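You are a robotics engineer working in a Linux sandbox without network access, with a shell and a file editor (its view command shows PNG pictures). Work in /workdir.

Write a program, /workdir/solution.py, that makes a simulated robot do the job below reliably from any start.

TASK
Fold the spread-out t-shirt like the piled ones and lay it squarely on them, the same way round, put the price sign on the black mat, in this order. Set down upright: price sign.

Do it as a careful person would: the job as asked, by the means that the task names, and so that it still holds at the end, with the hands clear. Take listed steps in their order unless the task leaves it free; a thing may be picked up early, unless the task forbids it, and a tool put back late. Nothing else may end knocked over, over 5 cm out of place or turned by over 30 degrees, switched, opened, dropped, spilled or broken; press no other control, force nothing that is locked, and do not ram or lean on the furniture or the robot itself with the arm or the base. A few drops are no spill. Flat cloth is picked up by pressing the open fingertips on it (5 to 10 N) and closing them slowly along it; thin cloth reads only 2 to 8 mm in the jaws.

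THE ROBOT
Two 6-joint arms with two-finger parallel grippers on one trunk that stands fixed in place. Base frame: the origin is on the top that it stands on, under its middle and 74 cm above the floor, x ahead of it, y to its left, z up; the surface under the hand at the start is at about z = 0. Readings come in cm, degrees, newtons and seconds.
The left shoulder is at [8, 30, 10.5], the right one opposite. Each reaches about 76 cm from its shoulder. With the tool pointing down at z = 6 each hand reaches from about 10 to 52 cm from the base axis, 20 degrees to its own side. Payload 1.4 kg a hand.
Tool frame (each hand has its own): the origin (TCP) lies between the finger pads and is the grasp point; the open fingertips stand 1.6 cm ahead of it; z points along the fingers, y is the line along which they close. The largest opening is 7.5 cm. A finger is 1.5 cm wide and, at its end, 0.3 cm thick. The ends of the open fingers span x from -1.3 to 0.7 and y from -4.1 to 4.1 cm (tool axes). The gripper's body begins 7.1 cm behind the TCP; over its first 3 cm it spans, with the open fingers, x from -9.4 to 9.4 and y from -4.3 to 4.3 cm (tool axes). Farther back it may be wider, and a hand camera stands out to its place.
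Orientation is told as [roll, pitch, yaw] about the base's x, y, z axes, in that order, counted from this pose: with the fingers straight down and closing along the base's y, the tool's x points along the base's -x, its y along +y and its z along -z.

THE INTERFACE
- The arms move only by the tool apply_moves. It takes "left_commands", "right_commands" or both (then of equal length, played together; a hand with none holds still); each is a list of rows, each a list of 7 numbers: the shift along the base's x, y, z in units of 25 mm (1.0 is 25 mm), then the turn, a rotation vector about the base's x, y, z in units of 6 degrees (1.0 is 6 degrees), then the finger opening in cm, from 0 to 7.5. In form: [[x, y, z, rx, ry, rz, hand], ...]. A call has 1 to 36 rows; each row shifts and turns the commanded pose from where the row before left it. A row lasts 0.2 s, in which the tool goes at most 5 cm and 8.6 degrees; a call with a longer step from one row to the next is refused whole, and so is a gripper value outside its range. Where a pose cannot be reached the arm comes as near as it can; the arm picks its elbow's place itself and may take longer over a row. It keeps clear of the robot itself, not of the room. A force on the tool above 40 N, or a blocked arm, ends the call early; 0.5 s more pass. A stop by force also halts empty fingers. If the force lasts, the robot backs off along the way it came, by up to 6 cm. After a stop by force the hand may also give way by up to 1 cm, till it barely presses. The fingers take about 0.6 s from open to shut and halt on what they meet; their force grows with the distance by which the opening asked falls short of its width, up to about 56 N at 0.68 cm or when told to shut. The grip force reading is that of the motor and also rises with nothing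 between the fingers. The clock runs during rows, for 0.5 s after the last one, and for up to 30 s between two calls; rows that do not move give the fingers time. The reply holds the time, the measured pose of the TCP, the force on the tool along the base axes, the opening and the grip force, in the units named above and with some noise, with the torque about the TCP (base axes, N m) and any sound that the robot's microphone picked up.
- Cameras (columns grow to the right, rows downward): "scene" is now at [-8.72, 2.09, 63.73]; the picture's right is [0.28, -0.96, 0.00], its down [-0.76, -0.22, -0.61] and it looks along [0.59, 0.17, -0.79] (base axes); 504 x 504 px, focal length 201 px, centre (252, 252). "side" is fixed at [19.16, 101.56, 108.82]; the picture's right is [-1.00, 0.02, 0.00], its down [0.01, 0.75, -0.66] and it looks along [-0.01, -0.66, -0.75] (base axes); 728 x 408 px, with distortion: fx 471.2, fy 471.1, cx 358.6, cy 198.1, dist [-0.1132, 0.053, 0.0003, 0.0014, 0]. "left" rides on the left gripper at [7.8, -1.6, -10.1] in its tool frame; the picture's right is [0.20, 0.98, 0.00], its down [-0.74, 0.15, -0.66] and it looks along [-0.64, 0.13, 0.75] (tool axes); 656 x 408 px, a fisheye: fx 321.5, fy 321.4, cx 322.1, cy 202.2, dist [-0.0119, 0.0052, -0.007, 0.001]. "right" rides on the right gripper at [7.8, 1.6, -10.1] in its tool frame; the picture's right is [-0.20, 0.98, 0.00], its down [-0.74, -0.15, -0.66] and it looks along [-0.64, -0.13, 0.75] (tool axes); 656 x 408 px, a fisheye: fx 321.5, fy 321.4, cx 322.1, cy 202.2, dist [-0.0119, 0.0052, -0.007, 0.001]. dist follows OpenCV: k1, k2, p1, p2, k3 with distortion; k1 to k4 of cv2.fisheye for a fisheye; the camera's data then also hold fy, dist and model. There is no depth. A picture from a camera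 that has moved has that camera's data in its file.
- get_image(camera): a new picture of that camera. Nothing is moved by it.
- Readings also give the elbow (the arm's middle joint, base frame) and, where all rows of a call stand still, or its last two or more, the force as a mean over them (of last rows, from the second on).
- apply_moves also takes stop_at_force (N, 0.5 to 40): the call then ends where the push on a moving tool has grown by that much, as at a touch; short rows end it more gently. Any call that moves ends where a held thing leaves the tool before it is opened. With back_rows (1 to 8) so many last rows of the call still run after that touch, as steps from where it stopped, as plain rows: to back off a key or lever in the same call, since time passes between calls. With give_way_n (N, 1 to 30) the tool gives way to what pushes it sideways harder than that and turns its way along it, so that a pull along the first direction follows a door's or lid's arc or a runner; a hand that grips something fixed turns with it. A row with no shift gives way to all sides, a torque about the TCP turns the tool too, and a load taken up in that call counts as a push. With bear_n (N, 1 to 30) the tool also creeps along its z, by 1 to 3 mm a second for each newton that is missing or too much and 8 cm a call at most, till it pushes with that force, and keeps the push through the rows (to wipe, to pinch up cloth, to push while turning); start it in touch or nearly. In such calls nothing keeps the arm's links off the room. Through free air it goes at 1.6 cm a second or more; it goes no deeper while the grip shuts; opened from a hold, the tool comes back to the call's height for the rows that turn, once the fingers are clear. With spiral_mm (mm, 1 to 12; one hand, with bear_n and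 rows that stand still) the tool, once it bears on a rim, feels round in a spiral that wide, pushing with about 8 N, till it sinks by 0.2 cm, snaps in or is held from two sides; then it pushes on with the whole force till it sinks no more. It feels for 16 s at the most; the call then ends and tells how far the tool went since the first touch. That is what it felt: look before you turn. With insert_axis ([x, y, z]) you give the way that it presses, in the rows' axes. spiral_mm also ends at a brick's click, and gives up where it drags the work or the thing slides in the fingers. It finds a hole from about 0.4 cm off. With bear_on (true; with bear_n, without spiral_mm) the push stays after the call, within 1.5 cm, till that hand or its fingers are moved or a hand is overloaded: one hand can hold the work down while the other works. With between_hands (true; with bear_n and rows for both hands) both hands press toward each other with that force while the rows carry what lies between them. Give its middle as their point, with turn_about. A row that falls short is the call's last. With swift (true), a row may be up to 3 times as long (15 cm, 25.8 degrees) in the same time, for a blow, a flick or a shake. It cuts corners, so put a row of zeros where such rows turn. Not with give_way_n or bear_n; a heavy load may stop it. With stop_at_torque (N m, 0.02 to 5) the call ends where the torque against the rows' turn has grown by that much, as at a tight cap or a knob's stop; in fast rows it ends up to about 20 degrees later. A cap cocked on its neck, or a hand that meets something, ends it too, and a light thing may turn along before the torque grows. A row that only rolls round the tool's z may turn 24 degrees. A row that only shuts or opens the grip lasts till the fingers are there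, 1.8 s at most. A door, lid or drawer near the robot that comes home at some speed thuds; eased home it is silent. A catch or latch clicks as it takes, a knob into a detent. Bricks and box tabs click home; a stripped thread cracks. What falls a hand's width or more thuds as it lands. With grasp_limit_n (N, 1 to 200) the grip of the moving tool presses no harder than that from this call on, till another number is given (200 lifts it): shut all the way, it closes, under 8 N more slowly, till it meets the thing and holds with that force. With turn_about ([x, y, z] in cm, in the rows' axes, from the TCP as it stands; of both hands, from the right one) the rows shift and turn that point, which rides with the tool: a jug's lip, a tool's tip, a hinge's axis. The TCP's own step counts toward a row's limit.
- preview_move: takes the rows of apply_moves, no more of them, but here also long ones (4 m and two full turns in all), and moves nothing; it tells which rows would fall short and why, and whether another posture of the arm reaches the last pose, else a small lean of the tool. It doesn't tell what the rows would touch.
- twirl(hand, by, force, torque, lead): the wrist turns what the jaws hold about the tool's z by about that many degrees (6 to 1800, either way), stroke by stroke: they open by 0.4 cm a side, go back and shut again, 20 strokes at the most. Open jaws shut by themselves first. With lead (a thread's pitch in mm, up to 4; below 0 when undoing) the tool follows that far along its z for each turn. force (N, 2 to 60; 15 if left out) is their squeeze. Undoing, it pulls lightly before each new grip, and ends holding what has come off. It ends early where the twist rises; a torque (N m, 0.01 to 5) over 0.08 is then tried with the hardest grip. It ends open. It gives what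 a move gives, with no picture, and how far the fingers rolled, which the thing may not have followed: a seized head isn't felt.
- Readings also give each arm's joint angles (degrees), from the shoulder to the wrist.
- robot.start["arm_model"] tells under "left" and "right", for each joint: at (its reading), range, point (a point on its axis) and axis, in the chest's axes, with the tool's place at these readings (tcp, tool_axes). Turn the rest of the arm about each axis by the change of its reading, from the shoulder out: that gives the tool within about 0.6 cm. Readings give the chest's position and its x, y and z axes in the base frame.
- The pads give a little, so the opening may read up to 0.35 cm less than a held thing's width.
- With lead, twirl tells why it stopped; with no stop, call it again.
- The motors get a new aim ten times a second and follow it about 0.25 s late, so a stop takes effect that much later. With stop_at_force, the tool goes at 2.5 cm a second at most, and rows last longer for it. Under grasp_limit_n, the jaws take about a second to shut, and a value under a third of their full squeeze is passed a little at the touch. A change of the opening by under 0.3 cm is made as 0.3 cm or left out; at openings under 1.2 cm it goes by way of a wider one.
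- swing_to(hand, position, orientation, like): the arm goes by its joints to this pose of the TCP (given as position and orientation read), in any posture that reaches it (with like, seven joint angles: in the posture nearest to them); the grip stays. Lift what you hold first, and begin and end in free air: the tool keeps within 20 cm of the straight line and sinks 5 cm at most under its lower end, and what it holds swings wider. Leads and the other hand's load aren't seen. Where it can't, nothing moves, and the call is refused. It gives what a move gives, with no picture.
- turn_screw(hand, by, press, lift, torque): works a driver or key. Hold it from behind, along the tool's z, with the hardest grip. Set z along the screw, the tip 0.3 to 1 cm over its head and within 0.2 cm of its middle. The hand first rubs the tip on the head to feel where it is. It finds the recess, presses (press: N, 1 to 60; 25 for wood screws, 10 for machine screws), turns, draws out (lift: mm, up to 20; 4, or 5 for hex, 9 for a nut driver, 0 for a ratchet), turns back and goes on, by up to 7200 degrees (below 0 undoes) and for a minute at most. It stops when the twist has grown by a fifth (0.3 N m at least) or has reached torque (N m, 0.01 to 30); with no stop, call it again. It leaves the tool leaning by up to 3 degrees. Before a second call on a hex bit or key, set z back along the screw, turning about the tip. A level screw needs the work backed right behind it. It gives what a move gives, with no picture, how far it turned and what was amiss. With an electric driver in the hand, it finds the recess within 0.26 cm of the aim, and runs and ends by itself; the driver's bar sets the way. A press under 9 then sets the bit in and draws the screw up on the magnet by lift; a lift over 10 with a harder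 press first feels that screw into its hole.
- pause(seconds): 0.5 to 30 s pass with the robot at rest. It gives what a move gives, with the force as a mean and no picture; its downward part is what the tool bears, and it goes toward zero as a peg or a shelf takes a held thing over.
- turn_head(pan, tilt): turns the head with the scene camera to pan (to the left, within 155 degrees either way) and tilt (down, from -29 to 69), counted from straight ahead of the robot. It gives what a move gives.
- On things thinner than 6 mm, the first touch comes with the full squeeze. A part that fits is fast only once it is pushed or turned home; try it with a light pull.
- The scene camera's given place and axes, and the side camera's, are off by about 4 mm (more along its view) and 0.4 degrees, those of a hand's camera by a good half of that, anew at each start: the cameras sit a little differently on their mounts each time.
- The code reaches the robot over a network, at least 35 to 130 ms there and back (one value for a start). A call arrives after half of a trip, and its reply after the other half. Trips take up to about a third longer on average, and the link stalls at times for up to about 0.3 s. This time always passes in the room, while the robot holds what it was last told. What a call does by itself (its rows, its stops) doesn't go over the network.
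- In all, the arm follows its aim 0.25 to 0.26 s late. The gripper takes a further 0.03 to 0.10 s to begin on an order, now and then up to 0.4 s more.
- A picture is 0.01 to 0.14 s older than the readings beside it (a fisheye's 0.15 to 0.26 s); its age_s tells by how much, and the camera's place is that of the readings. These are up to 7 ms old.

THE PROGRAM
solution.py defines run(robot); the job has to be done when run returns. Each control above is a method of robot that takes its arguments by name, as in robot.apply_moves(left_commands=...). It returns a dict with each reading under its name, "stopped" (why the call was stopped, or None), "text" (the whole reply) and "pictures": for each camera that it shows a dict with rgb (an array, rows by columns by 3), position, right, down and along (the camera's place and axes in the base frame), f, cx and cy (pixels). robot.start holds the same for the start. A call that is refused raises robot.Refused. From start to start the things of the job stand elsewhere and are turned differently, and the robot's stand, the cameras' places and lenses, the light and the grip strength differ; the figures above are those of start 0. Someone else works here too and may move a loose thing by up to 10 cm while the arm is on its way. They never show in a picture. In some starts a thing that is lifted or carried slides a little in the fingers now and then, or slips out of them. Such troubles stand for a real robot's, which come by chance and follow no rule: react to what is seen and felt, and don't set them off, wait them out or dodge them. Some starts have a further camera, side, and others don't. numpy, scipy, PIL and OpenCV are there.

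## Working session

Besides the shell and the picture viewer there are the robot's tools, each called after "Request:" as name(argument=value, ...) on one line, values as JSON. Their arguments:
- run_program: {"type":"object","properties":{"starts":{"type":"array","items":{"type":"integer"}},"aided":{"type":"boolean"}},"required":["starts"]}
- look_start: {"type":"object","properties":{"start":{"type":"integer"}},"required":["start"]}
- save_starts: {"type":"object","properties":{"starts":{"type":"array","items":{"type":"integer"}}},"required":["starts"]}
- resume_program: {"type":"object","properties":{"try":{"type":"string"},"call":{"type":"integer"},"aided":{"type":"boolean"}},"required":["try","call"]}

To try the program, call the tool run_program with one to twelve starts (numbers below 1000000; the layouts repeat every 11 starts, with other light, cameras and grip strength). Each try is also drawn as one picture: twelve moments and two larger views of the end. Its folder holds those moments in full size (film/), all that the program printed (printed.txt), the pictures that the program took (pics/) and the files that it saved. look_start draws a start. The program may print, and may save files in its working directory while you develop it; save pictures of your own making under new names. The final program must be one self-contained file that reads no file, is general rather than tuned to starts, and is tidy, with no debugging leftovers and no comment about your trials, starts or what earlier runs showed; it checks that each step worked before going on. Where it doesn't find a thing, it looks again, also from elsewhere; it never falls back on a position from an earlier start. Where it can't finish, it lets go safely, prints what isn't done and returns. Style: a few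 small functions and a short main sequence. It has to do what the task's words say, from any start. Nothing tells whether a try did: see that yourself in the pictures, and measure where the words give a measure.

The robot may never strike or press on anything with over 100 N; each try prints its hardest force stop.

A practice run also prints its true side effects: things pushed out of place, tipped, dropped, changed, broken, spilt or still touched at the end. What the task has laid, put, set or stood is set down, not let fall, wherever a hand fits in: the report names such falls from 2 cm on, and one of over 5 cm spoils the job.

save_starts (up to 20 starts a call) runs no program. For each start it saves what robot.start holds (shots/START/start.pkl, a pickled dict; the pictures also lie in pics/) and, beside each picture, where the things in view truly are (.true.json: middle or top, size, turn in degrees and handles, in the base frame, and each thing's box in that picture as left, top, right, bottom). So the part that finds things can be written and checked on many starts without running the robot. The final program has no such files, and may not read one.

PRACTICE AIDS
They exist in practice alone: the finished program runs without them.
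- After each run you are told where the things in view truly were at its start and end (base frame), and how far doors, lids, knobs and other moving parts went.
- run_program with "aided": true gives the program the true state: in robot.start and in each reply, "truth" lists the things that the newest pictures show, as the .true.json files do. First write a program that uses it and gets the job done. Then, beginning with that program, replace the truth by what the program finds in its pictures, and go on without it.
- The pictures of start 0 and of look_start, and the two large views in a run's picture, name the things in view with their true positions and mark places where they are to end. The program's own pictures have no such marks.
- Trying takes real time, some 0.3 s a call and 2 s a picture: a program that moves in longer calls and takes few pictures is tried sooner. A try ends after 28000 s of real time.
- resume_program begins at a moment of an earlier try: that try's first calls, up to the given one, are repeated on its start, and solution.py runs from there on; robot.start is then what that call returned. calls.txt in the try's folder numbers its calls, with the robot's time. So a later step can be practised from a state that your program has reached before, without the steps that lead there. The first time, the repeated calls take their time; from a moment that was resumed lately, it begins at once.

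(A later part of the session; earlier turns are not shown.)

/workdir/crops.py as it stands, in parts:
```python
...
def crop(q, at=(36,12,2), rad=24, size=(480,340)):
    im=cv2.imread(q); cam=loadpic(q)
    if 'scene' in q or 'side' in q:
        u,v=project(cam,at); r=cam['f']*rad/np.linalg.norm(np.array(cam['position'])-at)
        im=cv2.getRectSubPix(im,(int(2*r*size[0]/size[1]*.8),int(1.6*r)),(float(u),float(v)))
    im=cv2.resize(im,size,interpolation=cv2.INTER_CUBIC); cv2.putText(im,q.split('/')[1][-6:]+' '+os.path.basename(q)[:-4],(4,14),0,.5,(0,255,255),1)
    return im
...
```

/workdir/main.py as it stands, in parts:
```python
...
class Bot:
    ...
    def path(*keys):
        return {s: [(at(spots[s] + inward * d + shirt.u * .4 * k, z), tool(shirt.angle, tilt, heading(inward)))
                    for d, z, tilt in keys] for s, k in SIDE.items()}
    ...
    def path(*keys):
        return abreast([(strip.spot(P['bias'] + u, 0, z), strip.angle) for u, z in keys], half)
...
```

Request:
run_program(starts=[0,12,2,14,4,16,17,18,19,9,21,11], aided=true)

```text
start 0: the program ran to its end; ended at 82 s after 86 calls; force stops 0; side effects: none; picture: runs/027_start0/film.png
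truly, at the start (base frame, cm): red t-shirt middle [34.5, 12.1, 0.2], its own corners (two of the hem, then the upper outer ends) [[59.9, -0.9, 0.2], [54.9, 32.0, 0.2], [19.4, 35.4, 0.3], [26.9, -14.5, 0.3]], the middle of its top edge [14.4, 9.1, 0.2], 100% lying open; price sign middle [16.4, -16.8, 3.0], turned 103.0 degrees; black mat top [21.0, 47.0, 0.2], turned 90.0 degrees; folded red t-shirt middle [44.2, 52.2, 3.1], turned 91.0 degrees; folded red t-shirt middle [43.1, 52.9, 1.0], turned 89.0 degrees
truly, at the end (base frame, cm): red t-shirt middle [34.5, 12.1, 0.2], its own corners (two of the hem, then the upper outer ends) [[59.9, -0.9, 0.2], [54.9, 32.0, 0.2], [19.4, 35.4, 0.3], [26.9, -14.5, 0.3]], the middle of its top edge [14.4, 9.1, 0.2], 100% lying open; price sign middle [25.0, -32.4, 3.0], turned -1.0 degrees; black mat top [21.0, 47.0, 0.2], turned 90.0 degrees

start 12: the program ran to its end; ended at 84 s after 86 calls; force stops 0; side effects: none; picture: runs/027_start12/film.png
truly, at the start (base frame, cm): red t-shirt middle [29.6, 3.5, 0.2], its own corners (two of the hem, then the upper outer ends) [[55.4, -8.7, 0.2], [49.3, 24.1, 0.2], [13.7, 26.2, 0.2], [22.9, -23.4, 0.3]], the middle of its top edge [9.7, -0.2, 0.2], 100% lying open; price sign middle [5.8, -14.6, 3.0], turned 131.0 degrees; black mat top [21.0, 47.0, 0.2], turned 90.0 degrees; folded red t-shirt middle [44.2, 52.2, 3.1], turned 91.0 degrees; folded red t-shirt middle [43.1, 52.9, 1.0], turned 89.0 degrees
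truly, at the end (base frame, cm): red t-shirt middle [29.6, 3.5, 0.2], its own corners (two of the hem, then the upper outer ends) [[55.4, -8.7, 0.2], [49.3, 24.1, 0.2], [13.7, 26.2, 0.2], [22.9, -23.4, 0.3]], the middle of its top edge [9.7, -0.2, 0.2], 100% lying open; price sign middle [27.5, -32.4, 3.0], turned -1.0 degrees; black mat top [21.0, 47.0, 0.2], turned 90.0 degrees

start 2: the program ran to its end; ended at 86 s after 86 calls; force stops 0; side effects: none; picture: runs/027_start2/film.png
truly, at the start (base frame, cm): red t-shirt middle [31.8, 7.8, 0.2], its own corners (two of the hem, then the upper outer ends) [[55.8, -7.6, 0.2], [54.0, 25.6, 0.2], [19.0, 32.4, 0.3], [21.6, -18.0, 0.3]], the middle of its top edge [11.5, 6.7, 0.2], 100% lying open; price sign middle [10.7, -14.0, 3.0], turned -60.0 degrees; black mat top [21.0, 47.0, 0.2], turned 90.0 degrees; folded red t-shirt middle [44.2, 52.2, 3.1], turned 91.0 degrees; folded red t-shirt middle [43.1, 52.9, 1.0], turned 89.0 degrees
truly, at the end (base frame, cm): red t-shirt middle [31.8, 7.8, 0.2], its own corners (two of the hem, then the upper outer ends) [[55.8, -7.6, 0.2], [54.0, 25.6, 0.2], [19.0, 32.4, 0.3], [21.6, -18.0, 0.3]], the middle of its top edge [11.5, 6.7, 0.2], 100% lying open; price sign middle [26.2, -32.1, 3.0], turned -179.0 degrees; black mat top [21.0, 47.0, 0.2], turned 90.0 degrees

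start 14: the program ran to its end; ended at 80 s after 96 calls; force stops 0; side effects: none; picture: runs/027_start14/film.png
truly, at the start (base frame, cm): red t-shirt middle [35.4, 11.7, 0.2], its own corners (two of the hem, then the upper outer ends) [[59.7, -3.3, 0.2], [57.3, 29.9, 0.2], [22.2, 36.0, 0.3], [25.8, -14.3, 0.3]], the middle of its top edge [15.2, 10.2, 0.2], 100% lying open; price sign middle [2.1, -13.1, 3.0], turned -128.0 degrees; black mat top [21.0, 47.0, 0.2], turned 90.0 degrees; folded red t-shirt middle [44.2, 52.2, 3.1], turned 91.0 degrees; folded red t-shirt middle [43.1, 52.9, 1.0], turned 89.0 degrees
truly, at the end (base frame, cm): red t-shirt middle [35.4, 11.7, 0.2], its own corners (two of the hem, then the upper outer ends) [[59.7, -3.3, 0.2], [57.3, 29.9, 0.2], [22.2, 36.0, 0.3], [25.8, -14.3, 0.3]], the middle of its top edge [15.2, 10.2, 0.2], 100% lying open; price sign middle [25.4, -33.1, 3.0], turned 180.0 degrees; black mat top [21.0, 47.0, 0.2], turned 90.0 degrees

start 4: the program ran to its end; ended at 62 s after 157 calls; force stops 0; side effects: none; picture: runs/027_start4/film.png
truly, at the start (base frame, cm): red t-shirt middle [33.3, 11.3, 0.2], its own corners (two of the hem, then the upper outer ends) [[58.1, -2.8, 0.2], [54.6, 30.3, 0.2], [19.2, 35.2, 0.3], [24.5, -15.0, 0.3]], the middle of its top edge [13.1, 9.2, 0.2], 100% lying open; price sign middle [7.7, -9.5, 3.0], turned -133.0 degrees; black mat top [21.0, 47.0, 0.2], turned 90.0 degrees; folded red t-shirt middle [44.2, 52.2, 3.1], turned 91.0 degrees; folded red t-shirt middle [43.1, 52.9, 1.0], turned 89.0 degrees
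truly, at the end (base frame, cm): red t-shirt middle [33.3, 11.3, 0.2], its own corners (two of the hem, then the upper outer ends) [[58.1, -2.8, 0.2], [54.6, 30.3, 0.2], [19.2, 35.2, 0.3], [24.5, -15.0, 0.3]], the middle of its top edge [13.1, 9.2, 0.2], 100% lying open; price sign middle [7.7, -9.5, 3.0], turned -133.0 degrees; black mat top [21.0, 47.0, 0.2], turned 90.0 degrees; folded red t-shirt middle [44.2, 52.2, 3.1], turned 91.0 degrees; folded red t-shirt middle [43.1, 52.9, 1.0], turned 89.0 degrees

start 16: the program ran to its end; ended at 103 s after 152 calls; force stops 0; side effects: none; picture: runs/027_start16/film.png
truly, at the start (base frame, cm): red t-shirt middle [31.8, 12.5, 0.2], its own corners (two of the hem, then the upper outer ends) [[55.5, -3.4, 0.2], [54.4, 29.8, 0.2], [19.5, 37.3, 0.3], [21.1, -13.1, 0.3]], the middle of its top edge [11.5, 11.8, 0.2], 100% lying open; price sign middle [1.6, -12.9, 3.0], turned -110.0 degrees; black mat top [21.0, 47.0, 0.2], turned 90.0 degrees; folded red t-shirt middle [44.2, 52.2, 3.1], turned 91.0 degrees; folded red t-shirt middle [43.1, 52.9, 1.0], turned 89.0 degrees
truly, at the end (base frame, cm): red t-shirt middle [32.3, 12.5, 0.3], its own corners (two of the hem, then the upper outer ends) [[55.4, -3.4, 0.2], [54.4, 29.9, 0.2], [19.1, 36.9, 0.3], [26.9, -11.3, 0.9]], the middle of its top edge [12.7, 11.0, 0.2], 100% lying open; price sign middle [25.2, -31.7, 3.0], turned 179.0 degrees; black mat top [21.0, 47.0, 0.2], turned 90.0 degrees

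start 17: the program ran to its end; ended at 184 s after 231 calls; force stops 0; side effects: none; picture: runs/027_start17/film.png
truly, at the start (base frame, cm): red t-shirt middle [34.2, 5.0, 0.2], its own corners (two of the hem, then the upper outer ends) [[57.8, -11.1, 0.2], [56.9, 22.2, 0.2], [22.1, 29.9, 0.3], [23.4, -20.5, 0.3]], the middle of its top edge [13.9, 4.5, 0.2], 100% lying open; price sign middle [1.7, -17.4, 3.0], turned -119.0 degrees; black mat top [21.0, 47.0, 0.2], turned 90.0 degrees; folded red t-shirt middle [44.2, 52.2, 3.1], turned 91.0 degrees; folded red t-shirt middle [43.1, 52.9, 1.0], turned 89.0 degrees
truly, at the end (base frame, cm): red t-shirt middle [34.2, 5.0, 0.2], its own corners (two of the hem, then the upper outer ends) [[57.8, -11.1, 0.2], [56.9, 22.2, 0.2], [22.1, 29.9, 0.3], [23.4, -20.5, 0.3]], the middle of its top edge [13.9, 4.5, 0.2], 100% lying open; price sign middle [26.1, -32.7, 3.0], turned 179.0 degrees; black mat top [21.0, 47.0, 0.2], turned 90.0 degrees

start 18: the program ran to its end; ended at 84 s after 94 calls; force stops 0; side effects: none; picture: runs/027_start18/film.png
truly, at the start (base frame, cm): red t-shirt middle [30.3, 8.9, 0.2], its own corners (two of the hem, then the upper outer ends) [[53.7, -7.5, 0.2], [53.3, 25.8, 0.2], [18.9, 33.9, 0.2], [19.1, -16.4, 0.3]], the middle of its top edge [10.1, 8.7, 0.2], 100% lying open; price sign middle [2.7, -16.4, 3.0], turned 53.0 degrees; black mat top [21.0, 47.0, 0.2], turned 90.0 degrees; folded red t-shirt middle [44.2, 52.2, 3.1], turned 91.0 degrees; folded red t-shirt middle [43.1, 52.9, 1.0], turned 89.0 degrees
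truly, at the end (base frame, cm): red t-shirt middle [30.3, 8.9, 0.2], its own corners (two of the hem, then the upper outer ends) [[53.7, -7.5, 0.2], [53.3, 25.8, 0.2], [18.9, 33.9, 0.2], [19.1, -16.4, 0.3]], the middle of its top edge [10.1, 8.7, 0.2], 100% lying open; price sign middle [26.5, -32.0, 3.0], turned -2.0 degrees; black mat top [21.0, 47.0, 0.2], turned 90.0 degrees

start 19: the program ran to its end; ended at 79 s after 88 calls; force stops 0; side effects: none; picture: runs/027_start19/film.png
truly, at the start (base frame, cm): red t-shirt middle [31.0, 8.1, 0.2], its own corners (two of the hem, then the upper outer ends) [[56.4, -4.9, 0.2], [51.4, 28.0, 0.2], [15.9, 31.4, 0.3], [23.4, -18.5, 0.3]], the middle of its top edge [10.9, 5.1, 0.2], 100% lying open; price sign middle [10.0, -11.1, 3.0], turned 103.0 degrees; black mat top [21.0, 47.0, 0.2], turned 90.0 degrees; folded red t-shirt middle [44.2, 52.2, 3.1], turned 91.0 degrees; folded red t-shirt middle [43.1, 52.9, 1.0], turned 89.0 degrees
truly, at the end (base frame, cm): red t-shirt middle [31.0, 8.1, 0.2], its own corners (two of the hem, then the upper outer ends) [[56.4, -4.9, 0.2], [51.4, 28.0, 0.2], [15.9, 31.4, 0.3], [23.4, -18.5, 0.2]], the middle of its top edge [10.9, 5.1, 0.2], 100% lying open; price sign middle [25.6, -32.7, 3.0], turned 1.0 degrees; black mat top [21.0, 47.0, 0.2], turned 90.0 degrees

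start 9: the program ran to its end; ended at 122 s after 113 calls; force stops 0; side effects: none; picture: runs/027_start9/film.png
truly, at the start (base frame, cm): red t-shirt middle [35.3, 10.4, 0.2], its own corners (two of the hem, then the upper outer ends) [[58.7, -5.9, 0.2], [58.1, 27.4, 0.2], [23.4, 35.4, 0.3], [24.3, -15.0, 0.3]], the middle of its top edge [15.0, 10.0, 0.2], 100% lying open; price sign middle [4.0, -15.4, 3.0], turned -16.0 degrees; black mat top [21.0, 47.0, 0.2], turned 90.0 degrees; folded red t-shirt middle [44.2, 52.2, 3.1], turned 91.0 degrees; folded red t-shirt middle [43.1, 52.9, 1.0], turned 89.0 degrees
truly, at the end (base frame, cm): red t-shirt middle [35.2, 10.5, 0.3], its own corners (two of the hem, then the upper outer ends) [[58.7, -5.9, 0.2], [58.1, 27.4, 0.2], [23.4, 35.4, 0.2], [23.0, -12.0, 1.0]], the middle of its top edge [15.0, 10.0, 0.2], 100% lying open; price sign middle [27.8, -32.9, 3.0], turned 180.0 degrees; black mat top [21.0, 47.0, 0.2], turned 90.0 degrees

start 21: the program ran to its end; ended at 84 s after 87 calls; force stops 0; side effects: none; picture: runs/027_start21/film.png
truly, at the start (base frame, cm): red t-shirt middle [34.0, 10.3, 0.2], its own corners (two of the hem, then the upper outer ends) [[58.8, -3.8, 0.2], [55.3, 29.3, 0.2], [19.9, 34.2, 0.3], [25.2, -16.0, 0.3]], the middle of its top edge [13.8, 8.2, 0.2], 100% lying open; price sign middle [0.3, -15.2, 3.0], turned 38.0 degrees; black mat top [21.0, 47.0, 0.2], turned 90.0 degrees; folded red t-shirt middle [44.2, 52.2, 3.1], turned 91.0 degrees; folded red t-shirt middle [43.1, 52.9, 1.0], turned 89.0 degrees
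truly, at the end (base frame, cm): red t-shirt middle [34.0, 10.3, 0.2], its own corners (two of the hem, then the upper outer ends) [[58.8, -3.8, 0.2], [55.3, 29.3, 0.2], [19.9, 34.2, 0.3], [25.2, -16.0, 0.3]], the middle of its top edge [13.8, 8.2, 0.2], 100% lying open; price sign middle [25.9, -32.7, 3.0], turned -3.0 degrees; black mat top [21.0, 47.0, 0.2], turned 90.0 degrees

start 11: the program ran to its end; ended at 77 s after 86 calls; force stops 0; side effects: none; picture: runs/027_start11/film.png
truly, at the start (base frame, cm): red t-shirt middle [34.5, 12.1, 0.2], its own corners (two of the hem, then the upper outer ends) [[59.9, -0.9, 0.2], [54.9, 32.0, 0.2], [19.4, 35.4, 0.3], [26.9, -14.5, 0.3]], the middle of its top edge [14.4, 9.1, 0.2], 100% lying open; price sign middle [16.4, -16.8, 3.0], turned 103.0 degrees; black mat top [21.0, 47.0, 0.2], turned 90.0 degrees; folded red t-shirt middle [44.2, 52.2, 3.1], turned 91.0 degrees; folded red t-shirt middle [43.1, 52.9, 1.0], turned 89.0 degrees
truly, at the end (base frame, cm): red t-shirt middle [34.5, 12.1, 0.2], its own corners (two of the hem, then the upper outer ends) [[59.9, -0.9, 0.2], [54.9, 32.0, 0.2], [19.4, 35.4, 0.3], [26.9, -14.5, 0.3]], the middle of its top edge [14.4, 9.1, 0.2], 100% lying open; price sign middle [25.8, -32.6, 3.0], turned -1.0 degrees; black mat top [21.0, 47.0, 0.2], turned 90.0 degrees
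```

```bash
cd /workdir && for s in 0 12 2 14 4 16 17 18 19 9 21 11; do echo "== $s"; grep -E "CAL|  sign|SEEN the (up|bl)|STOP|Stopped" runs/027_start$s/log.txt | cut -c1-150; grep FEAS runs/027_start$s/log.txt | awk '{printf "%s ", $4 $5}'; echo; done
```

```text
== 0
  CAL left [ 0.7  1.4 -0.8 -0.1  0.3] [ 0.1  0.6 -0.2] 0.9040436456996149
  CAL right [ 0.4 -2.1  1.7  0.1  0.1] [ 1.3 -1.1  0.4] 0.9936708860759493
  sign <[ 16.8 -16.8] a=102.0 0.0x0.0> 0.93
  SEEN the upright sign <[ 16.8 -16.8] a=102.0 0.0x0.0>
  sign <[ 16.8 -16.8] a=102.0 0.0x0.0> 0.93
  SEEN the upright sign <[ 16.8 -16.8] a=102.0 0.0x0.0>
  sign <[ 16.8 -17. ] a=105.0 0.0x0.0> 0.88
  sign <[ 25.2 -32.2] a=0.0 0.0x0.0> 0.92
  SEEN the upright sign <[ 25.2 -32.2] a=0.0 0.0x0.0>
  SEEN the black mat <[21.5 47.2] a=90.0 0.0x0.0>
 XXXXX XXXXX XXXXX XXXXX XXXXX XXXXX 
== 12
  CAL left [-1.5  0.6 -0.6 -0.  -0.9] [-1.2  0.5 -0.1] 0.8917050691244239
  CAL right [-0.5  0.4  1.6  0.4  0.9] [-0.4 -0.9  0.4] 0.9668941979522184
  sign <[  4.8 -14.8] a=132.0 0.0x0.0> 0.72
  SEEN the upright sign <[  4.8 -14.8] a=132.0 0.0x0.0>
  sign <[  4.8 -14.8] a=132.0 0.0x0.0> 0.73
  SEEN the upright sign <[  4.8 -14.8] a=132.0 0.0x0.0>
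  sign <[  4.2 -15.2] a=132.0 0.0x0.0> 0.57
  sign <[ 26.  -32.2] a=0.0 0.0x0.0> 0.81
  SEEN the upright sign <[ 26.  -32.2] a=0.0 0.0x0.0>
  SEEN the black mat <[19.8 45.5] a=90.0 0.0x0.0>
 XXX.. XXX.. XXX.. XXX.. XXX.. XXX.. 
== 2
  CAL left [ 3.4 -1.9 -0.2  0.6 -1.4] [-0.1 -0.7  0.5] 0.8924315619967794
  CAL right [-0.3 -0.5 -0.5 -0.1  0. ] [-0.4 -1.   0.5] 0.9859882005899705
  sign <[ 10.2 -14.2] a=120.0 0.0x0.0> 0.70
  SEEN the upright sign <[ 10.2 -14.2] a=120.0 0.0x0.0>
  sign <[ 10.2 -14.2] a=120.0 0.0x0.0> 0.70
  SEEN the upright sign <[ 10.2 -14.2] a=120.0 0.0x0.0>
  sign <[ 10.2 -15. ] a=120.0 0.0x0.0> 0.79
  sign <[ 25.5 -32.2] a=0.0 0.0x0.0> 1.00
  SEEN the upright sign <[ 25.5 -32.2] a=0.0 0.0x0.0>
  SEEN the black mat <[20.9 45.9] a=90.0 0.0x0.0>
 XXXXX .XXXX XXXXX XXXXX .XXXX XXXXX 
== 14
  CAL left [-1.9 -0.6  1.8 -0.5 -1. ] [0.7 0.6 0. ] 0.8846869187848729
  CAL right [-1.4 -0.4  0.9  0.1  1. ] [ 0.4 -0.4  0.1] 0.9565751741089717
  sign <[  2.  -12.5] a=51.0 0.0x0.0> 0.76
  SEEN the upright sign <[  2.  -12.5] a=51.0 0.0x0.0>
  sign <[  2.  -12.5] a=51.0 0.0x0.0> 0.77
  SEEN the upright sign <[  2.  -12.5] a=51.0 0.0x0.0>
  sign <[  1.8 -13.5] a=51.0 0.0x0.0> 0.52
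  sign <[ 24.8 -32. ] a=0.0 0.0x0.0> 0.97
  SEEN the upright sign <[ 24.8 -32. ] a=0.0 0.0x0.0>
  SEEN the black mat <[20.9 46.6] a=90.0 0.0x0.0>
 ..... ..... XXXXX X.... ..... XXXXX 
== 4
  CAL left [-1.7 -0.3 -2.5 -0.1 -0.4] [-0.8  0.3  0.2] 0.8865625
  CAL right [3.  1.8 7.3 0.1 2.9] [ 4.1 -1.1 -0.4] 0.9994148624926857
  sign <[ 7.8 -9.5] a=48.0 0.0x0.0> 0.82
  SEEN the upright sign <[ 7.8 -9.5] a=48.0 0.0x0.0>
  sign <[ 7.8 -9.5] a=48.0 0.0x0.0> 0.81
  SEEN the upright sign <[ 7.8 -9.5] a=48.0 0.0x0.0>
Stopped: the sign stands where no hand fits
 ..... ..... ..... ..... ..... ..... 
== 16
  CAL left [ 1.4 -1.1 -1.6 -0.   0. ] [-1.2 -0.8  0.4] 0.8770685579196218
  CAL right [ 2.8  1.9  1.2 -0.1  1.5] [ 0.4 -1.8  0.2] 0.9634196465269215
  sign <[  1.5 -13.2] a=69.0 0.0x0.0> 0.73
  SEEN the upright sign <[  1.5 -13.2] a=69.0 0.0x0.0>
  sign <[  1.5 -13.2] a=69.0 0.0x0.0> 0.73
  SEEN the upright sign <[  1.5 -13.2] a=69.0 0.0x0.0>
  sign <[-0.2 -2.8] a=48.0 0.0x0.0> 0.41
  sign <[  1.5 -13.2] a=69.0 0.0x0.0> 0.73
  SEEN the upright sign <[  1.5 -13.2] a=69.0 0.0x0.0>
  sign <[-0.2 -3. ] a=45.0 0.0x0.0> 0.42
  sign <[ 24.8 -32.2] a=0.0 0.0x0.0> 0.99
  SEEN the upright sign <[ 24.8 -32.2] a=0.0 0.0x0.0>
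  SEEN the black mat <[20.6 46.1] a=90.0 0.0x0.0>
 ..... ..... ..... ..... ..... X.... 
== 17
  CAL left [ 1.4 -2.3  1.2 -0.  -1.8] [-0.4  0.3  0.4] 0.8889545186060248
  CAL right [0.1 0.4 2.2 0.6 1.2] [ 0.3 -0.9  0.1] 0.9922680412371134
  sign <[  1. -17.] a=63.0 0.0x0.0> 0.70
  SEEN the upright sign <[  1. -17.] a=63.0 0.0x0.0>
  sign <[  1. -17.] a=63.0 0.0x0.0> 0.70
  SEEN the upright sign <[  1. -17.] a=63.0 0.0x0.0>
  sign <[  0.5 -18.2] a=63.0 0.0x0.0> 0.43
  sign <[ -4.2 -23.8] a=60.0 0.0x0.0> 0.74
  SEEN the upright sign <[ -4.2 -23.8] a=60.0 0.0x0.0>
  sign <[ -4.2 -23.8] a=60.0 0.0x0.0> 0.75
  SEEN the upright sign <[ -4.2 -23.8] a=60.0 0.0x0.0>
  sign None 0.30
  sign <[ -4.2 -23.8] a=60.0 0.0x0.0> 0.74
  SEEN the upright sign <[ -4.2 -23.8] a=60.0 0.0x0.0>
  sign None 0.30
#98 100s carry_sign<move_sign<experiment |r [ -1.4 -21.9   3.5] k3 t4 F[-6 -2 -1] g3.15 STOP None time_s: 100.1 left_position: [15.14, 57.87, 15.98] l
#99 101s carry_sign<move_sign<experiment |r [ -1.3 -21.9   3.5] k3 t4 F[-7 -2 -1] g3.15 STOP None time_s: 100.9 left_position: [15.14, 57.86, 15.98] l
#100 102s touch<carry_sign<move_sign |r [ -1.3 -21.9   3.5] k3 t4 F[-5 -3 -1] g3.15 STOP None time_s: 101.8 left_position: [15.14, 57.86, 15.98] left_
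  sign <[ -2.  -21.2] a=60.0 0.0x0.0> 0.74
  SEEN the upright sign <[ -2.  -21.2] a=60.0 0.0x0.0>
  sign <[ -2.  -21.2] a=60.0 0.0x0.0> 0.73
  SEEN the upright sign <[ -2.  -21.2] a=60.0 0.0x0.0>
  sign <[ -2.2 -22.2] a=60.0 0.0x0.0> 0.51
#198 136s carry_sign<move_sign<experiment |r [ -0.7 -19.    5.7] k-4 t20 F[ 2  3 12] g7.50 STOP None time_s: 135.5 left_position: [15.12, 57.78, 16.02
  sign <[ -2.  -21.2] a=60.0 0.0x0.0> 0.72
  SEEN the upright sign <[ -2.  -21.2] a=60.0 0.0x0.0>
  sign <[ -2.  -21.2] a=60.0 0.0x0.0> 0.71
  SEEN the upright sign <[ -2.  -21.2] a=60.0 0.0x0.0>
  sign <[ -2.2 -22.2] a=60.0 0.0x0.0> 0.33
  sign <[ 24.8 -32.2] a=0.0 0.0x0.0> 0.90
  SEEN the upright sign <[ 24.8 -32.2] a=0.0 0.0x0.0>
  SEEN the black mat <[19.9 46.2] a=90.0 0.0x0.0>
 ..X.. .XX.. ..XX. .XXX. XXXX. ..XXX 
== 18
  CAL left [ 2.3  0.5 -0.9 -0.5  0.3] [-0.2 -0.2  0.2] 0.8983203359328135
  CAL right [ 0.3  3.4 -4.4  0.2  1.2] [-1.6 -0.9  0.7] 0.940947666195191
  sign <[  2.5 -17. ] a=54.0 0.0x0.0> 0.78
  SEEN the upright sign <[  2.5 -17. ] a=54.0 0.0x0.0>
  sign <[  2.5 -17. ] a=54.0 0.0x0.0> 0.78
  SEEN the upright sign <[  2.5 -17. ] a=54.0 0.0x0.0>
  sign <[  3.  -16.8] a=54.0 0.0x0.0> 0.73
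  sign <[ 26.8 -33. ] a=177.0 0.0x0.0> 0.84
  SEEN the upright sign <[ 26.8 -33. ] a=177.0 0.0x0.0>
  SEEN the black mat <[21.1 46.9] a=90.0 0.0x0.0>
 ..... ....X ..... ..... ....X ..... 
== 19
  CAL left [ 2.6  2.5 -1.  -0.   0.9] [-0.8  0.2  0.4] 0.9055819477434679
  CAL right [-0.9  0.1  1.3  0.4  1. ] [ 0.9 -0.6  0.4] 0.9608811241929358
  sign <[ 10.  -11.2] a=102.0 0.0x0.0> 0.81
  SEEN the upright sign <[ 10.  -11.2] a=102.0 0.0x0.0>
  sign <[ 10.  -11.2] a=102.0 0.0x0.0> 0.82
  SEEN the upright sign <[ 10.  -11.2] a=102.0 0.0x0.0>
  sign <[  9.8 -11.5] a=102.0 0.0x0.0> 0.82
  sign <[ 25.2 -32.5] a=0.0 0.0x0.0> 0.71
  SEEN the upright sign <[ 25.2 -32.5] a=0.0 0.0x0.0>
  SEEN the black mat <[20.9 46.5] a=90.0 0.0x0.0>
 XX... XX... XXX.. XX... XX... XXXX. 
== 9
  CAL left [ 0.7  0.5  0.3  0.5 -0.9] [-0.   0.9  0.3] 0.9191374663072777
  CAL right [-0.3  0.8 -0.1 -0.2  1.3] [-0.1 -0.5  0.1] 0.9756207674943567
  sign <[  3.5 -14.8] a=165.0 0.0x0.0> 0.78
  SEEN the upright sign <[  3.5 -14.8] a=165.0 0.0x0.0>
  sign <[  3.5 -14.8] a=165.0 0.0x0.0> 0.75
  SEEN the upright sign <[  3.5 -14.8] a=165.0 0.0x0.0>
  sign <[  2.8 -16. ] a=165.0 0.0x0.0> 0.86
  sign <[ 33. -32.] a=6.0 0.0x0.0> 0.70
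  SEEN the upright sign <[ 33. -32.] a=6.0 0.0x0.0>
  sign <[ 32.2 -32. ] a=9.0 0.0x0.0> 0.71
  SEEN the upright sign <[ 32.2 -32. ] a=9.0 0.0x0.0>
  sign <[ 33.8 -32.8] a=9.0 0.0x0.0> 0.90
  sign <[ 32.2 -32. ] a=9.0 0.0x0.0> 0.72
  SEEN the upright sign <[ 32.2 -32. ] a=9.0 0.0x0.0>
  sign <[ 33.8 -32.8] a=9.0 0.0x0.0> 0.85
  sign <[ 26.8 -32. ] a=0.0 0.0x0.0> 0.84
  SEEN the upright sign <[ 26.8 -32. ] a=0.0 0.0x0.0>
  SEEN the black mat <[20.8 47.1] a=90.0 0.0x0.0>
 ..XXX ...XX ..XX. ..XXX ...XX .XXX. 
== 21
  CAL left [ 1.  -0.2  0.5 -0.1 -1. ] [0.6 0.7 0.3] 0.8840182648401826
  CAL right [-1.9 -0.4 -2.4  0.2  0.6] [-1.  -0.7  0.2] 0.9221105527638191
  sign <[  0. -15.] a=36.0 0.0x0.0> 0.79
  SEEN the upright sign <[  0. -15.] a=36.0 0.0x0.0>
  sign <[  0. -15.] a=36.0 0.0x0.0> 0.79
  SEEN the upright sign <[  0. -15.] a=36.0 0.0x0.0>
  sign <[  0.  -15.8] a=39.0 0.0x0.0> 0.83
  sign <[ 25.5 -32.5] a=0.0 0.0x0.0> 0.69
  SEEN the upright sign <[ 25.5 -32.5] a=0.0 0.0x0.0>
  SEEN the black mat <[21.  47.1] a=90.0 0.0x0.0>
 ...XX XXXXX ..... XXXXX XXXXX ....X 
== 11
  CAL left [ 1.1  1.2 -1.4  0.7  0.9] [-0.7  0.2  0.5] 0.8881376767055931
  CAL right [ 0.1 -2.   1.6  0.3  0.3] [ 0.9 -0.9  0.4] 0.9908925318761385
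  sign <[ 16.8 -16.8] a=102.0 0.0x0.0> 0.91
  SEEN the upright sign <[ 16.8 -16.8] a=102.0 0.0x0.0>
  sign <[ 16.8 -16.8] a=102.0 0.0x0.0> 0.92
  SEEN the upright sign <[ 16.8 -16.8] a=102.0 0.0x0.0>
  sign <[ 16.5 -16.8] a=105.0 0.0x0.0> 0.89
  sign <[ 26.2 -32.2] a=0.0 0.0x0.0> 1.00
  SEEN the upright sign <[ 26.2 -32.2] a=0.0 0.0x0.0>
  SEEN the black mat <[21.  47.1] a=90.0 0.0x0.0>
 XXXXX XXXXX XXXXX XXXXX XXXXX XXXXX 
```

```bash
cd /workdir && for s in 17 9 16; do echo "== $s"; grep -vE "FEAS|T fold|T shirt|calibrate|rest<" runs/027_start$s/log.txt | cut -c1-140 | tail -n +12 | head -60; done; tail -5 runs/027_start4/calls.txt
```

```text
== 17
#24 pic right
#27 pic left
#29 pic right
  CAL left [ 1.4 -2.3  1.2 -0.  -1.8] [-0.4  0.3  0.4] 0.8889545186060248
  CAL right [0.1 0.4 2.2 0.6 1.2] [ 0.3 -0.9  0.1] 0.9922680412371134
#33 pic scene
    T price  [1.7, -17.4, 3.0] -119.0 0
  sign <[  1. -17.] a=63.0 0.0x0.0> 0.70
  SEEN the upright sign <[  1. -17.] a=63.0 0.0x0.0>
#67 pic scene
    T price  [1.7, -17.4, 3.0] -119.0 0
  sign <[  1. -17.] a=63.0 0.0x0.0> 0.70
  SEEN the upright sign <[  1. -17.] a=63.0 0.0x0.0>
#69 54s approach_sign<carry_sign<move_sign |r [  0.9 -16.5  14.2] k1 t1 F[-1  3  1] g7.50
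#71 pic right
  sign <[  0.5 -18.2] a=63.0 0.0x0.0> 0.43
#72 57s carry_sign<move_sign<experiment |r [  0.9 -17.4   8.3] k-0 t1 F[0 3 1] g7.50
#73 58s carry_sign<move_sign<experiment |r [  1.  -17.7   5.5] k-1 t2 F[-3  4 35] g7.47
#74 61s carry_sign<move_sign<experiment |r [  1.1 -17.5  13.6] k0 t0 F[-1  0 -2] g7.47
#78 pic scene
    T price  [-3.5, -24.1, 3.0] -119.0 0
  sign <[ -4.2 -23.8] a=60.0 0.0x0.0> 0.74
  SEEN the upright sign <[ -4.2 -23.8] a=60.0 0.0x0.0>
#82 pic scene
    T price  [-3.5, -24.1, 3.0] -119.0 0
  sign <[ -4.2 -23.8] a=60.0 0.0x0.0> 0.75
  SEEN the upright sign <[ -4.2 -23.8] a=60.0 0.0x0.0>
#84 78s approach_sign<carry_sign<move_sign |r [ -4.1 -23.4  14.3] k9 t9 F[1 0 2] g7.47
#86 pic right
  sign None 0.30
#90 pic scene
    T price  [-3.5, -24.1, 3.0] -119.0 0
  sign <[ -4.2 -23.8] a=60.0 0.0x0.0> 0.74
  SEEN the upright sign <[ -4.2 -23.8] a=60.0 0.0x0.0>
#92 93s approach_sign<carry_sign<move_sign |r [ -4.2 -23.3  14.3] k9 t9 F[0 1 2] g7.47
#94 pic right
  sign None 0.30
#95 96s carry_sign<move_sign<experiment |r [ -4.2 -24.1   8.4] k0 t1 F[2 1 3] g7.47
#96 97s carry_sign<move_sign<experiment |r [ -5.5 -23.2   3.4] k3 t3 F[3 5 9] g7.47
#97 99s carry_sign<move_sign<experiment |r [ -5.6 -23.4   3.2] k3 t4 F[ 1  6 10] g3.15
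#98 100s carry_sign<move_sign<experiment |r [ -1.4 -21.9   3.5] k3 t4 F[-6 -2 -1] g3.15 STOP None time_s: 100.1 left_position: [15.14, 57.87
#99 101s carry_sign<move_sign<experiment |r [ -1.3 -21.9   3.5] k3 t4 F[-7 -2 -1] g3.15 STOP None time_s: 100.9 left_position: [15.14, 57.86
#100 102s touch<carry_sign<move_sign |r [ -1.3 -21.9   3.5] k3 t4 F[-5 -3 -1] g3.15 STOP None time_s: 101.8 left_position: [15.14, 57.86, 15
#101 105s carry_sign<move_sign<experiment |r [  0.3 -21.8  13.5] k5 t6 F[-1 -1 -2] g7.50
#105 pic scene
    T price  [-1.1, -21.6, 3.0] -121.0 0
  sign <[ -2.  -21.2] a=60.0 0.0x0.0> 0.74
  SEEN the upright sign <[ -2.  -21.2] a=60.0 0.0x0.0>
#109 pic scene
    T price  [-1.1, -21.6, 3.0] -121.0 0
  sign <[ -2.  -21.2] a=60.0 0.0x0.0> 0.73
  SEEN the upright sign <[ -2.  -21.2] a=60.0 0.0x0.0>
#194 131s approach_sign<carry_sign<move_sign |r [  0.4 -18.4  13.7] k9 t14 F[-1  0  2] g7.50
#196 pic right
  sign <[ -2.2 -22.2] a=60.0 0.0x0.0> 0.51
#197 134s carry_sign<move_sign<experiment |r [ -0.1 -18.9   8.2] k-2 t19 F[ 2 -1  2] g7.50
#198 136s carry_sign<move_sign<experiment |r [ -0.7 -19.    5.7] k-4 t20 F[ 2  3 12] g7.50 STOP None time_s: 135.5 left_position: [15.12, 57
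#199 138s carry_sign<move_sign<experiment |r [ -0.7 -18.5  12.5] k12 t15 F[-2  0  0] g7.47
#203 pic scene
    T price  [-1.1, -21.6, 3.0] -121.0 0
== 9
#24 pic right
#27 pic left
#29 pic right
  CAL left [ 0.7  0.5  0.3  0.5 -0.9] [-0.   0.9  0.3] 0.9191374663072777
  CAL right [-0.3  0.8 -0.1 -0.2  1.3] [-0.1 -0.5  0.1] 0.9756207674943567
#33 pic scene
    T price  [4.0, -15.4, 3.0] -16.0 0
  sign <[  3.5 -14.8] a=165.0 0.0x0.0> 0.78
  SEEN the upright sign <[  3.5 -14.8] a=165.0 0.0x0.0>
#67 pic scene
    T price  [4.0, -15.4, 3.0] -16.0 0
  sign <[  3.5 -14.8] a=165.0 0.0x0.0> 0.75
  SEEN the upright sign <[  3.5 -14.8] a=165.0 0.0x0.0>
#69 54s approach_sign<carry_sign<move_sign |r [  3.3 -14.8  14.2] k-3 t4 F[1 0 2] g7.50
#71 pic right
  sign <[  2.8 -16. ] a=165.0 0.0x0.0> 0.86
#72 57s carry_sign<move_sign<experiment |r [  3.5 -15.2   8.4] k0 t1 F[-2 -1  2] g7.50
#73 58s carry_sign<move_sign<experiment |r [  3.4 -14.8   2.4] k0 t1 F[-1 -1  2] g7.50
#74 60s carry_sign<move_sign<experiment |r [  3.3 -14.3   2.4] k-0 t0 F[1 0 2] g2.99
#75 66s carry_sign<move_sign<experiment |r [ 27.  -33.2   4. ] k-0 t1 F[4 0 0] g2.99
#76 67s carry_sign<move_sign<experiment |r [ 27.  -33.1   3.3] k-0 t1 F[ 3 -1  1] g2.99
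#77 69s touch<carry_sign<move_sign |r [ 27.2 -33.1   2.8] k-0 t1 F[0 1 2] g2.99
#78 71s carry_sign<move_sign<experiment |r [ 27.5 -33.1  13.9] k-1 t1 F[ 1  0 -2] g7.50
#82 pic scene
    T price  [33.6, -32.8, 3.0] -173.0 0
  sign <[ 33. -32.] a=6.0 0.0x0.0> 0.70
  SEEN the upright sign <[ 33. -32.] a=6.0 0.0x0.0>
#86 pic scene
    T price  [33.6, -32.8, 3.0] -173.0 0
  sign <[ 32.2 -32. ] a=9.0 0.0x0.0> 0.71
  SEEN the upright sign <[ 32.2 -32. ] a=9.0 0.0x0.0>
#88 84s approach_sign<carry_sign<move_sign |r [ 32.2 -31.9  14.3] k0 t1 F[6 1 3] g7.50
#90 pic right
  sign <[ 33.8 -32.8] a=9.0 0.0x0.0> 0.90
#94 pic scene
    T price  [33.6, -32.8, 3.0] -173.0 0
  sign <[ 32.2 -32. ] a=9.0 0.0x0.0> 0.72
  SEEN the upright sign <[ 32.2 -32. ] a=9.0 0.0x0.0>
#96 94s approach_sign<carry_sign<move_sign |r [ 32.4 -31.9  14.6] k0 t1 F[4 0 2] g7.50
#98 pic right
  sign <[ 33.8 -32.8] a=9.0 0.0x0.0> 0.85
#99 97s carry_sign<move_sign<experiment |r [ 32.  -31.9   8.7] k1 t1 F[4 0 2] g7.50
#100 98s carry_sign<move_sign<experiment |r [ 32.4 -32.    3.1] k0 t0 F[0 1 1] g7.50
#101 100s carry_sign<move_sign<experiment |r [ 32.8 -32.    3. ] k0 t1 F[-1  1  3] g3.15
#102 104s carry_sign<move_sign<experiment |r [ 27.1 -33.    3.7] k-0 t0 F[6 0 0] g3.15
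#103 105s carry_sign<move_sign<experiment |r [ 27.1 -33.1   3.6] k-0 t1 F[3 0 5] g3.15
#104 107s touch<carry_sign<move_sign |r [ 27.1 -33.1   3.6] k-0 t1 F[4 0 5] g3.15
#105 110s carry_sign<move_sign<experiment |r [ 27.4 -33.1  14. ] k-0 t0 F[ 0  0 -2] g7.47
#109 pic scene
    T price  [27.8, -32.9, 3.0] 180.0 0
  sign <[ 26.8 -32. ] a=0.0 0.0x0.0> 0.84
  SEEN the upright sign <[ 26.8 -32. ] a=0.0 0.0x0.0>
#113 pic scene
    T price  [27.8, -32.9, 3.0] 180.0 0
  SEEN the black mat <[20.8 47.1] a=90.0 0.0x0.0>
== 16
#24 pic right
#27 pic left
#29 pic right
  CAL left [ 1.4 -1.1 -1.6 -0.   0. ] [-1.2 -0.8  0.4] 0.8770685579196218
  CAL right [ 2.8  1.9  1.2 -0.1  1.5] [ 0.4 -1.8  0.2] 0.9634196465269215
#33 pic scene
    T price  [1.6, -12.9, 3.0] -110.0 0
  sign <[  1.5 -13.2] a=69.0 0.0x0.0> 0.73
  SEEN the upright sign <[  1.5 -13.2] a=69.0 0.0x0.0>
#67 pic scene
    T price  [1.6, -12.9, 3.0] -110.0 0
  sign <[  1.5 -13.2] a=69.0 0.0x0.0> 0.73
  SEEN the upright sign <[  1.5 -13.2] a=69.0 0.0x0.0>
#98 58s approach_sign<carry_sign<move_sign |r [  1.3 -15.6  14. ] k1 t1 F[0 1 1] g7.50
#100 pic right
  sign <[-0.2 -2.8] a=48.0 0.0x0.0> 0.41
#104 pic scene
    T price  [1.6, -12.9, 3.0] -110.0 0
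  sign <[  1.5 -13.2] a=69.0 0.0x0.0> 0.73
  SEEN the upright sign <[  1.5 -13.2] a=69.0 0.0x0.0>
#135 75s approach_sign<carry_sign<move_sign |r [  1.2 -15.5  14.1] k1 t1 F[1 2 1] g7.50
#137 pic right
  sign <[-0.2 -3. ] a=45.0 0.0x0.0> 0.42
#138 78s carry_sign<move_sign<experiment |r [  1.1 -16.1   8.3] k0 t1 F[1 2 2] g7.50
#139 79s carry_sign<move_sign<experiment |r [  1.5 -15.8   3.7] k0 t1 F[-2  0  2] g7.50
#140 81s carry_sign<move_sign<experiment |r [  1.4 -15.4   3.6] k1 t1 F[-2  2  4] g3.14
#141 86s carry_sign<move_sign<experiment |r [ 25.2 -33.3   5. ] k-0 t1 F[4 0 0] g3.13
#142 86s carry_sign<move_sign<experiment |r [ 25.  -33.2   5. ] k-0 t2 F[ 6 -2 10] g3.13
#143 88s touch<carry_sign<move_sign |r [ 24.9 -33.2   5.1] k-0 t1 F[ 3 -2  5] g3.13
#144 90s carry_sign<move_sign<experiment |r [ 25.1 -33.2  14.1] k-1 t2 F[-1 -1 -3] g7.50
#148 pic scene
    T price  [25.2, -31.7, 3.0] 179.0 0
  sign <[ 24.8 -32.2] a=0.0 0.0x0.0> 0.99
  SEEN the upright sign <[ 24.8 -32.2] a=0.0 0.0x0.0>
#152 pic scene
    T price  [25.2, -31.7, 3.0] 179.0 0
  SEEN the black mat <[20.6 46.1] a=90.0 0.0x0.0>
153 61.5 s preview_move
154 61.6 s preview_move
155 61.7 s preview_move
156 61.8 s preview_move
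157 61.9 s preview_move
```

View /workdir/runs/027_start17/film.png

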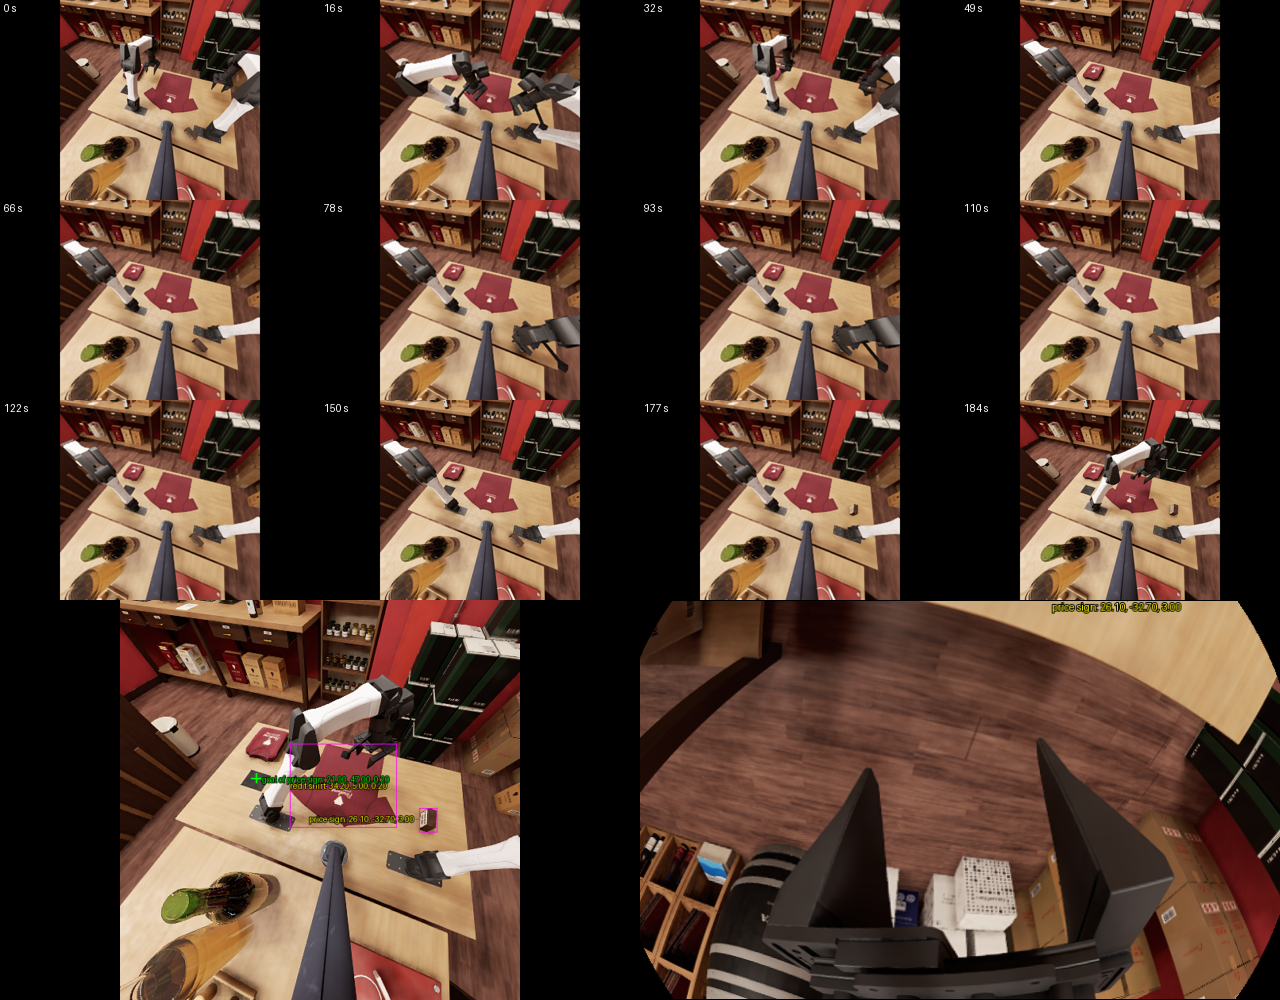

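View /workdir/runs/027_start9/film.png

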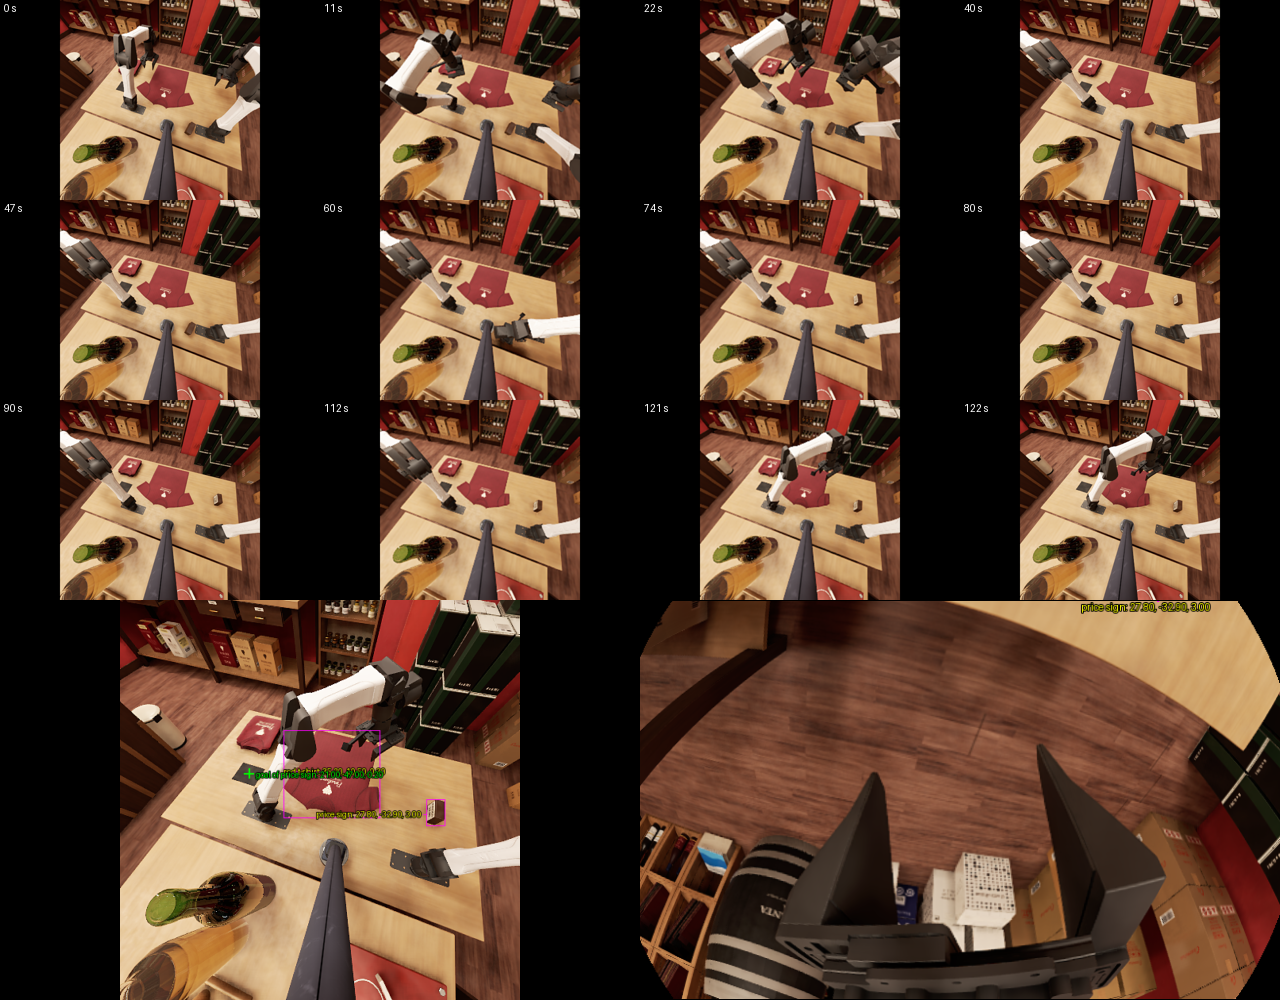

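```bash
cd /workdir && ls runs/027_start17 runs/027_start17/pics runs/027_start17/film | head -80; cat runs/027_start17/printed.txt | head
```

```text
runs/027_start17:
calib.pkl
calls.txt
film
film.png
log.txt
pics
printed.txt
solution.py

runs/027_start17/film:
00_0s.png
01_16s.png
02_32s.png
03_49s.png
04_66s.png
05_78s.png
06_93s.png
07_110s.png
08_122s.png
09_150s.png
10_177s.png
11_184s.png

runs/027_start17/pics:
000_left.json
000_left.png
000_right.json
000_right.png
000_scene.json
000_scene.png
000_side.json
000_side.png
004_scene.json
004_scene.png
008_left.json
008_left.png
010_right.json
010_right.png
014_left.json
014_left.png
016_right.json
016_right.png
019_left.json
019_left.png
022_right.json
022_right.png
025_left.json
025_left.png
028_right.json
028_right.png
031_left.json
031_left.png
034_right.json
034_right.png
039_scene.json
039_scene.png
074_scene.json
074_scene.png
079_right.json
079_right.png
088_scene.json
088_scene.png
092_scene.json
092_scene.png
097_right.json
097_right.png
102_scene.json
102_scene.png
107_right.json
107_right.png
121_scene.json
121_scene.png
125_scene.json
125_scene.png
214_right.json
214_right.png
222_scene.json
222_scene.png
226_scene.json
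```

```bash
cd /workdir && python3 - <<'EOF'
from PIL import Image
import json,numpy as np,sys
sys.path.insert(0,'.')
from tools import *
d='runs/027_start17/pics/'
ims=[Image.open(d+'079_right.png').convert('RGB')]
W=Image.new('RGB',(1312,816))
W.paste(ims[0],(0,0)); W.paste(Image.open(d+'097_right.png').convert('RGB'),(656,0))
for i,n in enumerate(['074','088','121']):
    im=Image.open(d+n+'_scene.png').convert('RGB').crop((260,280,400,420)).resize((408,408),Image.LANCZOS); W.paste(im,(i*420,408))
W.save('tmp/z.png')
EOF
grep -n "" runs/027_start17/calls.txt | sed -n 76,90p; cat runs/027_start17/printed.txt
```

```text
76:76 66.3 s turn_head
77:77 67.5 s pause
78:78 67.5 s get_image
79:79 70.3 s apply_moves
80:80 71.4 s turn_head
81:81 72.5 s pause
82:82 72.6 s get_image
83:83 73.8 s preview_move
84:84 78.5 s apply_moves
85:85 79.6 s pause
86:86 79.7 s get_image
87:87 84.7 s apply_moves
88:88 85.8 s turn_head
89:89 86.9 s pause
90:90 87.0 s get_image
```

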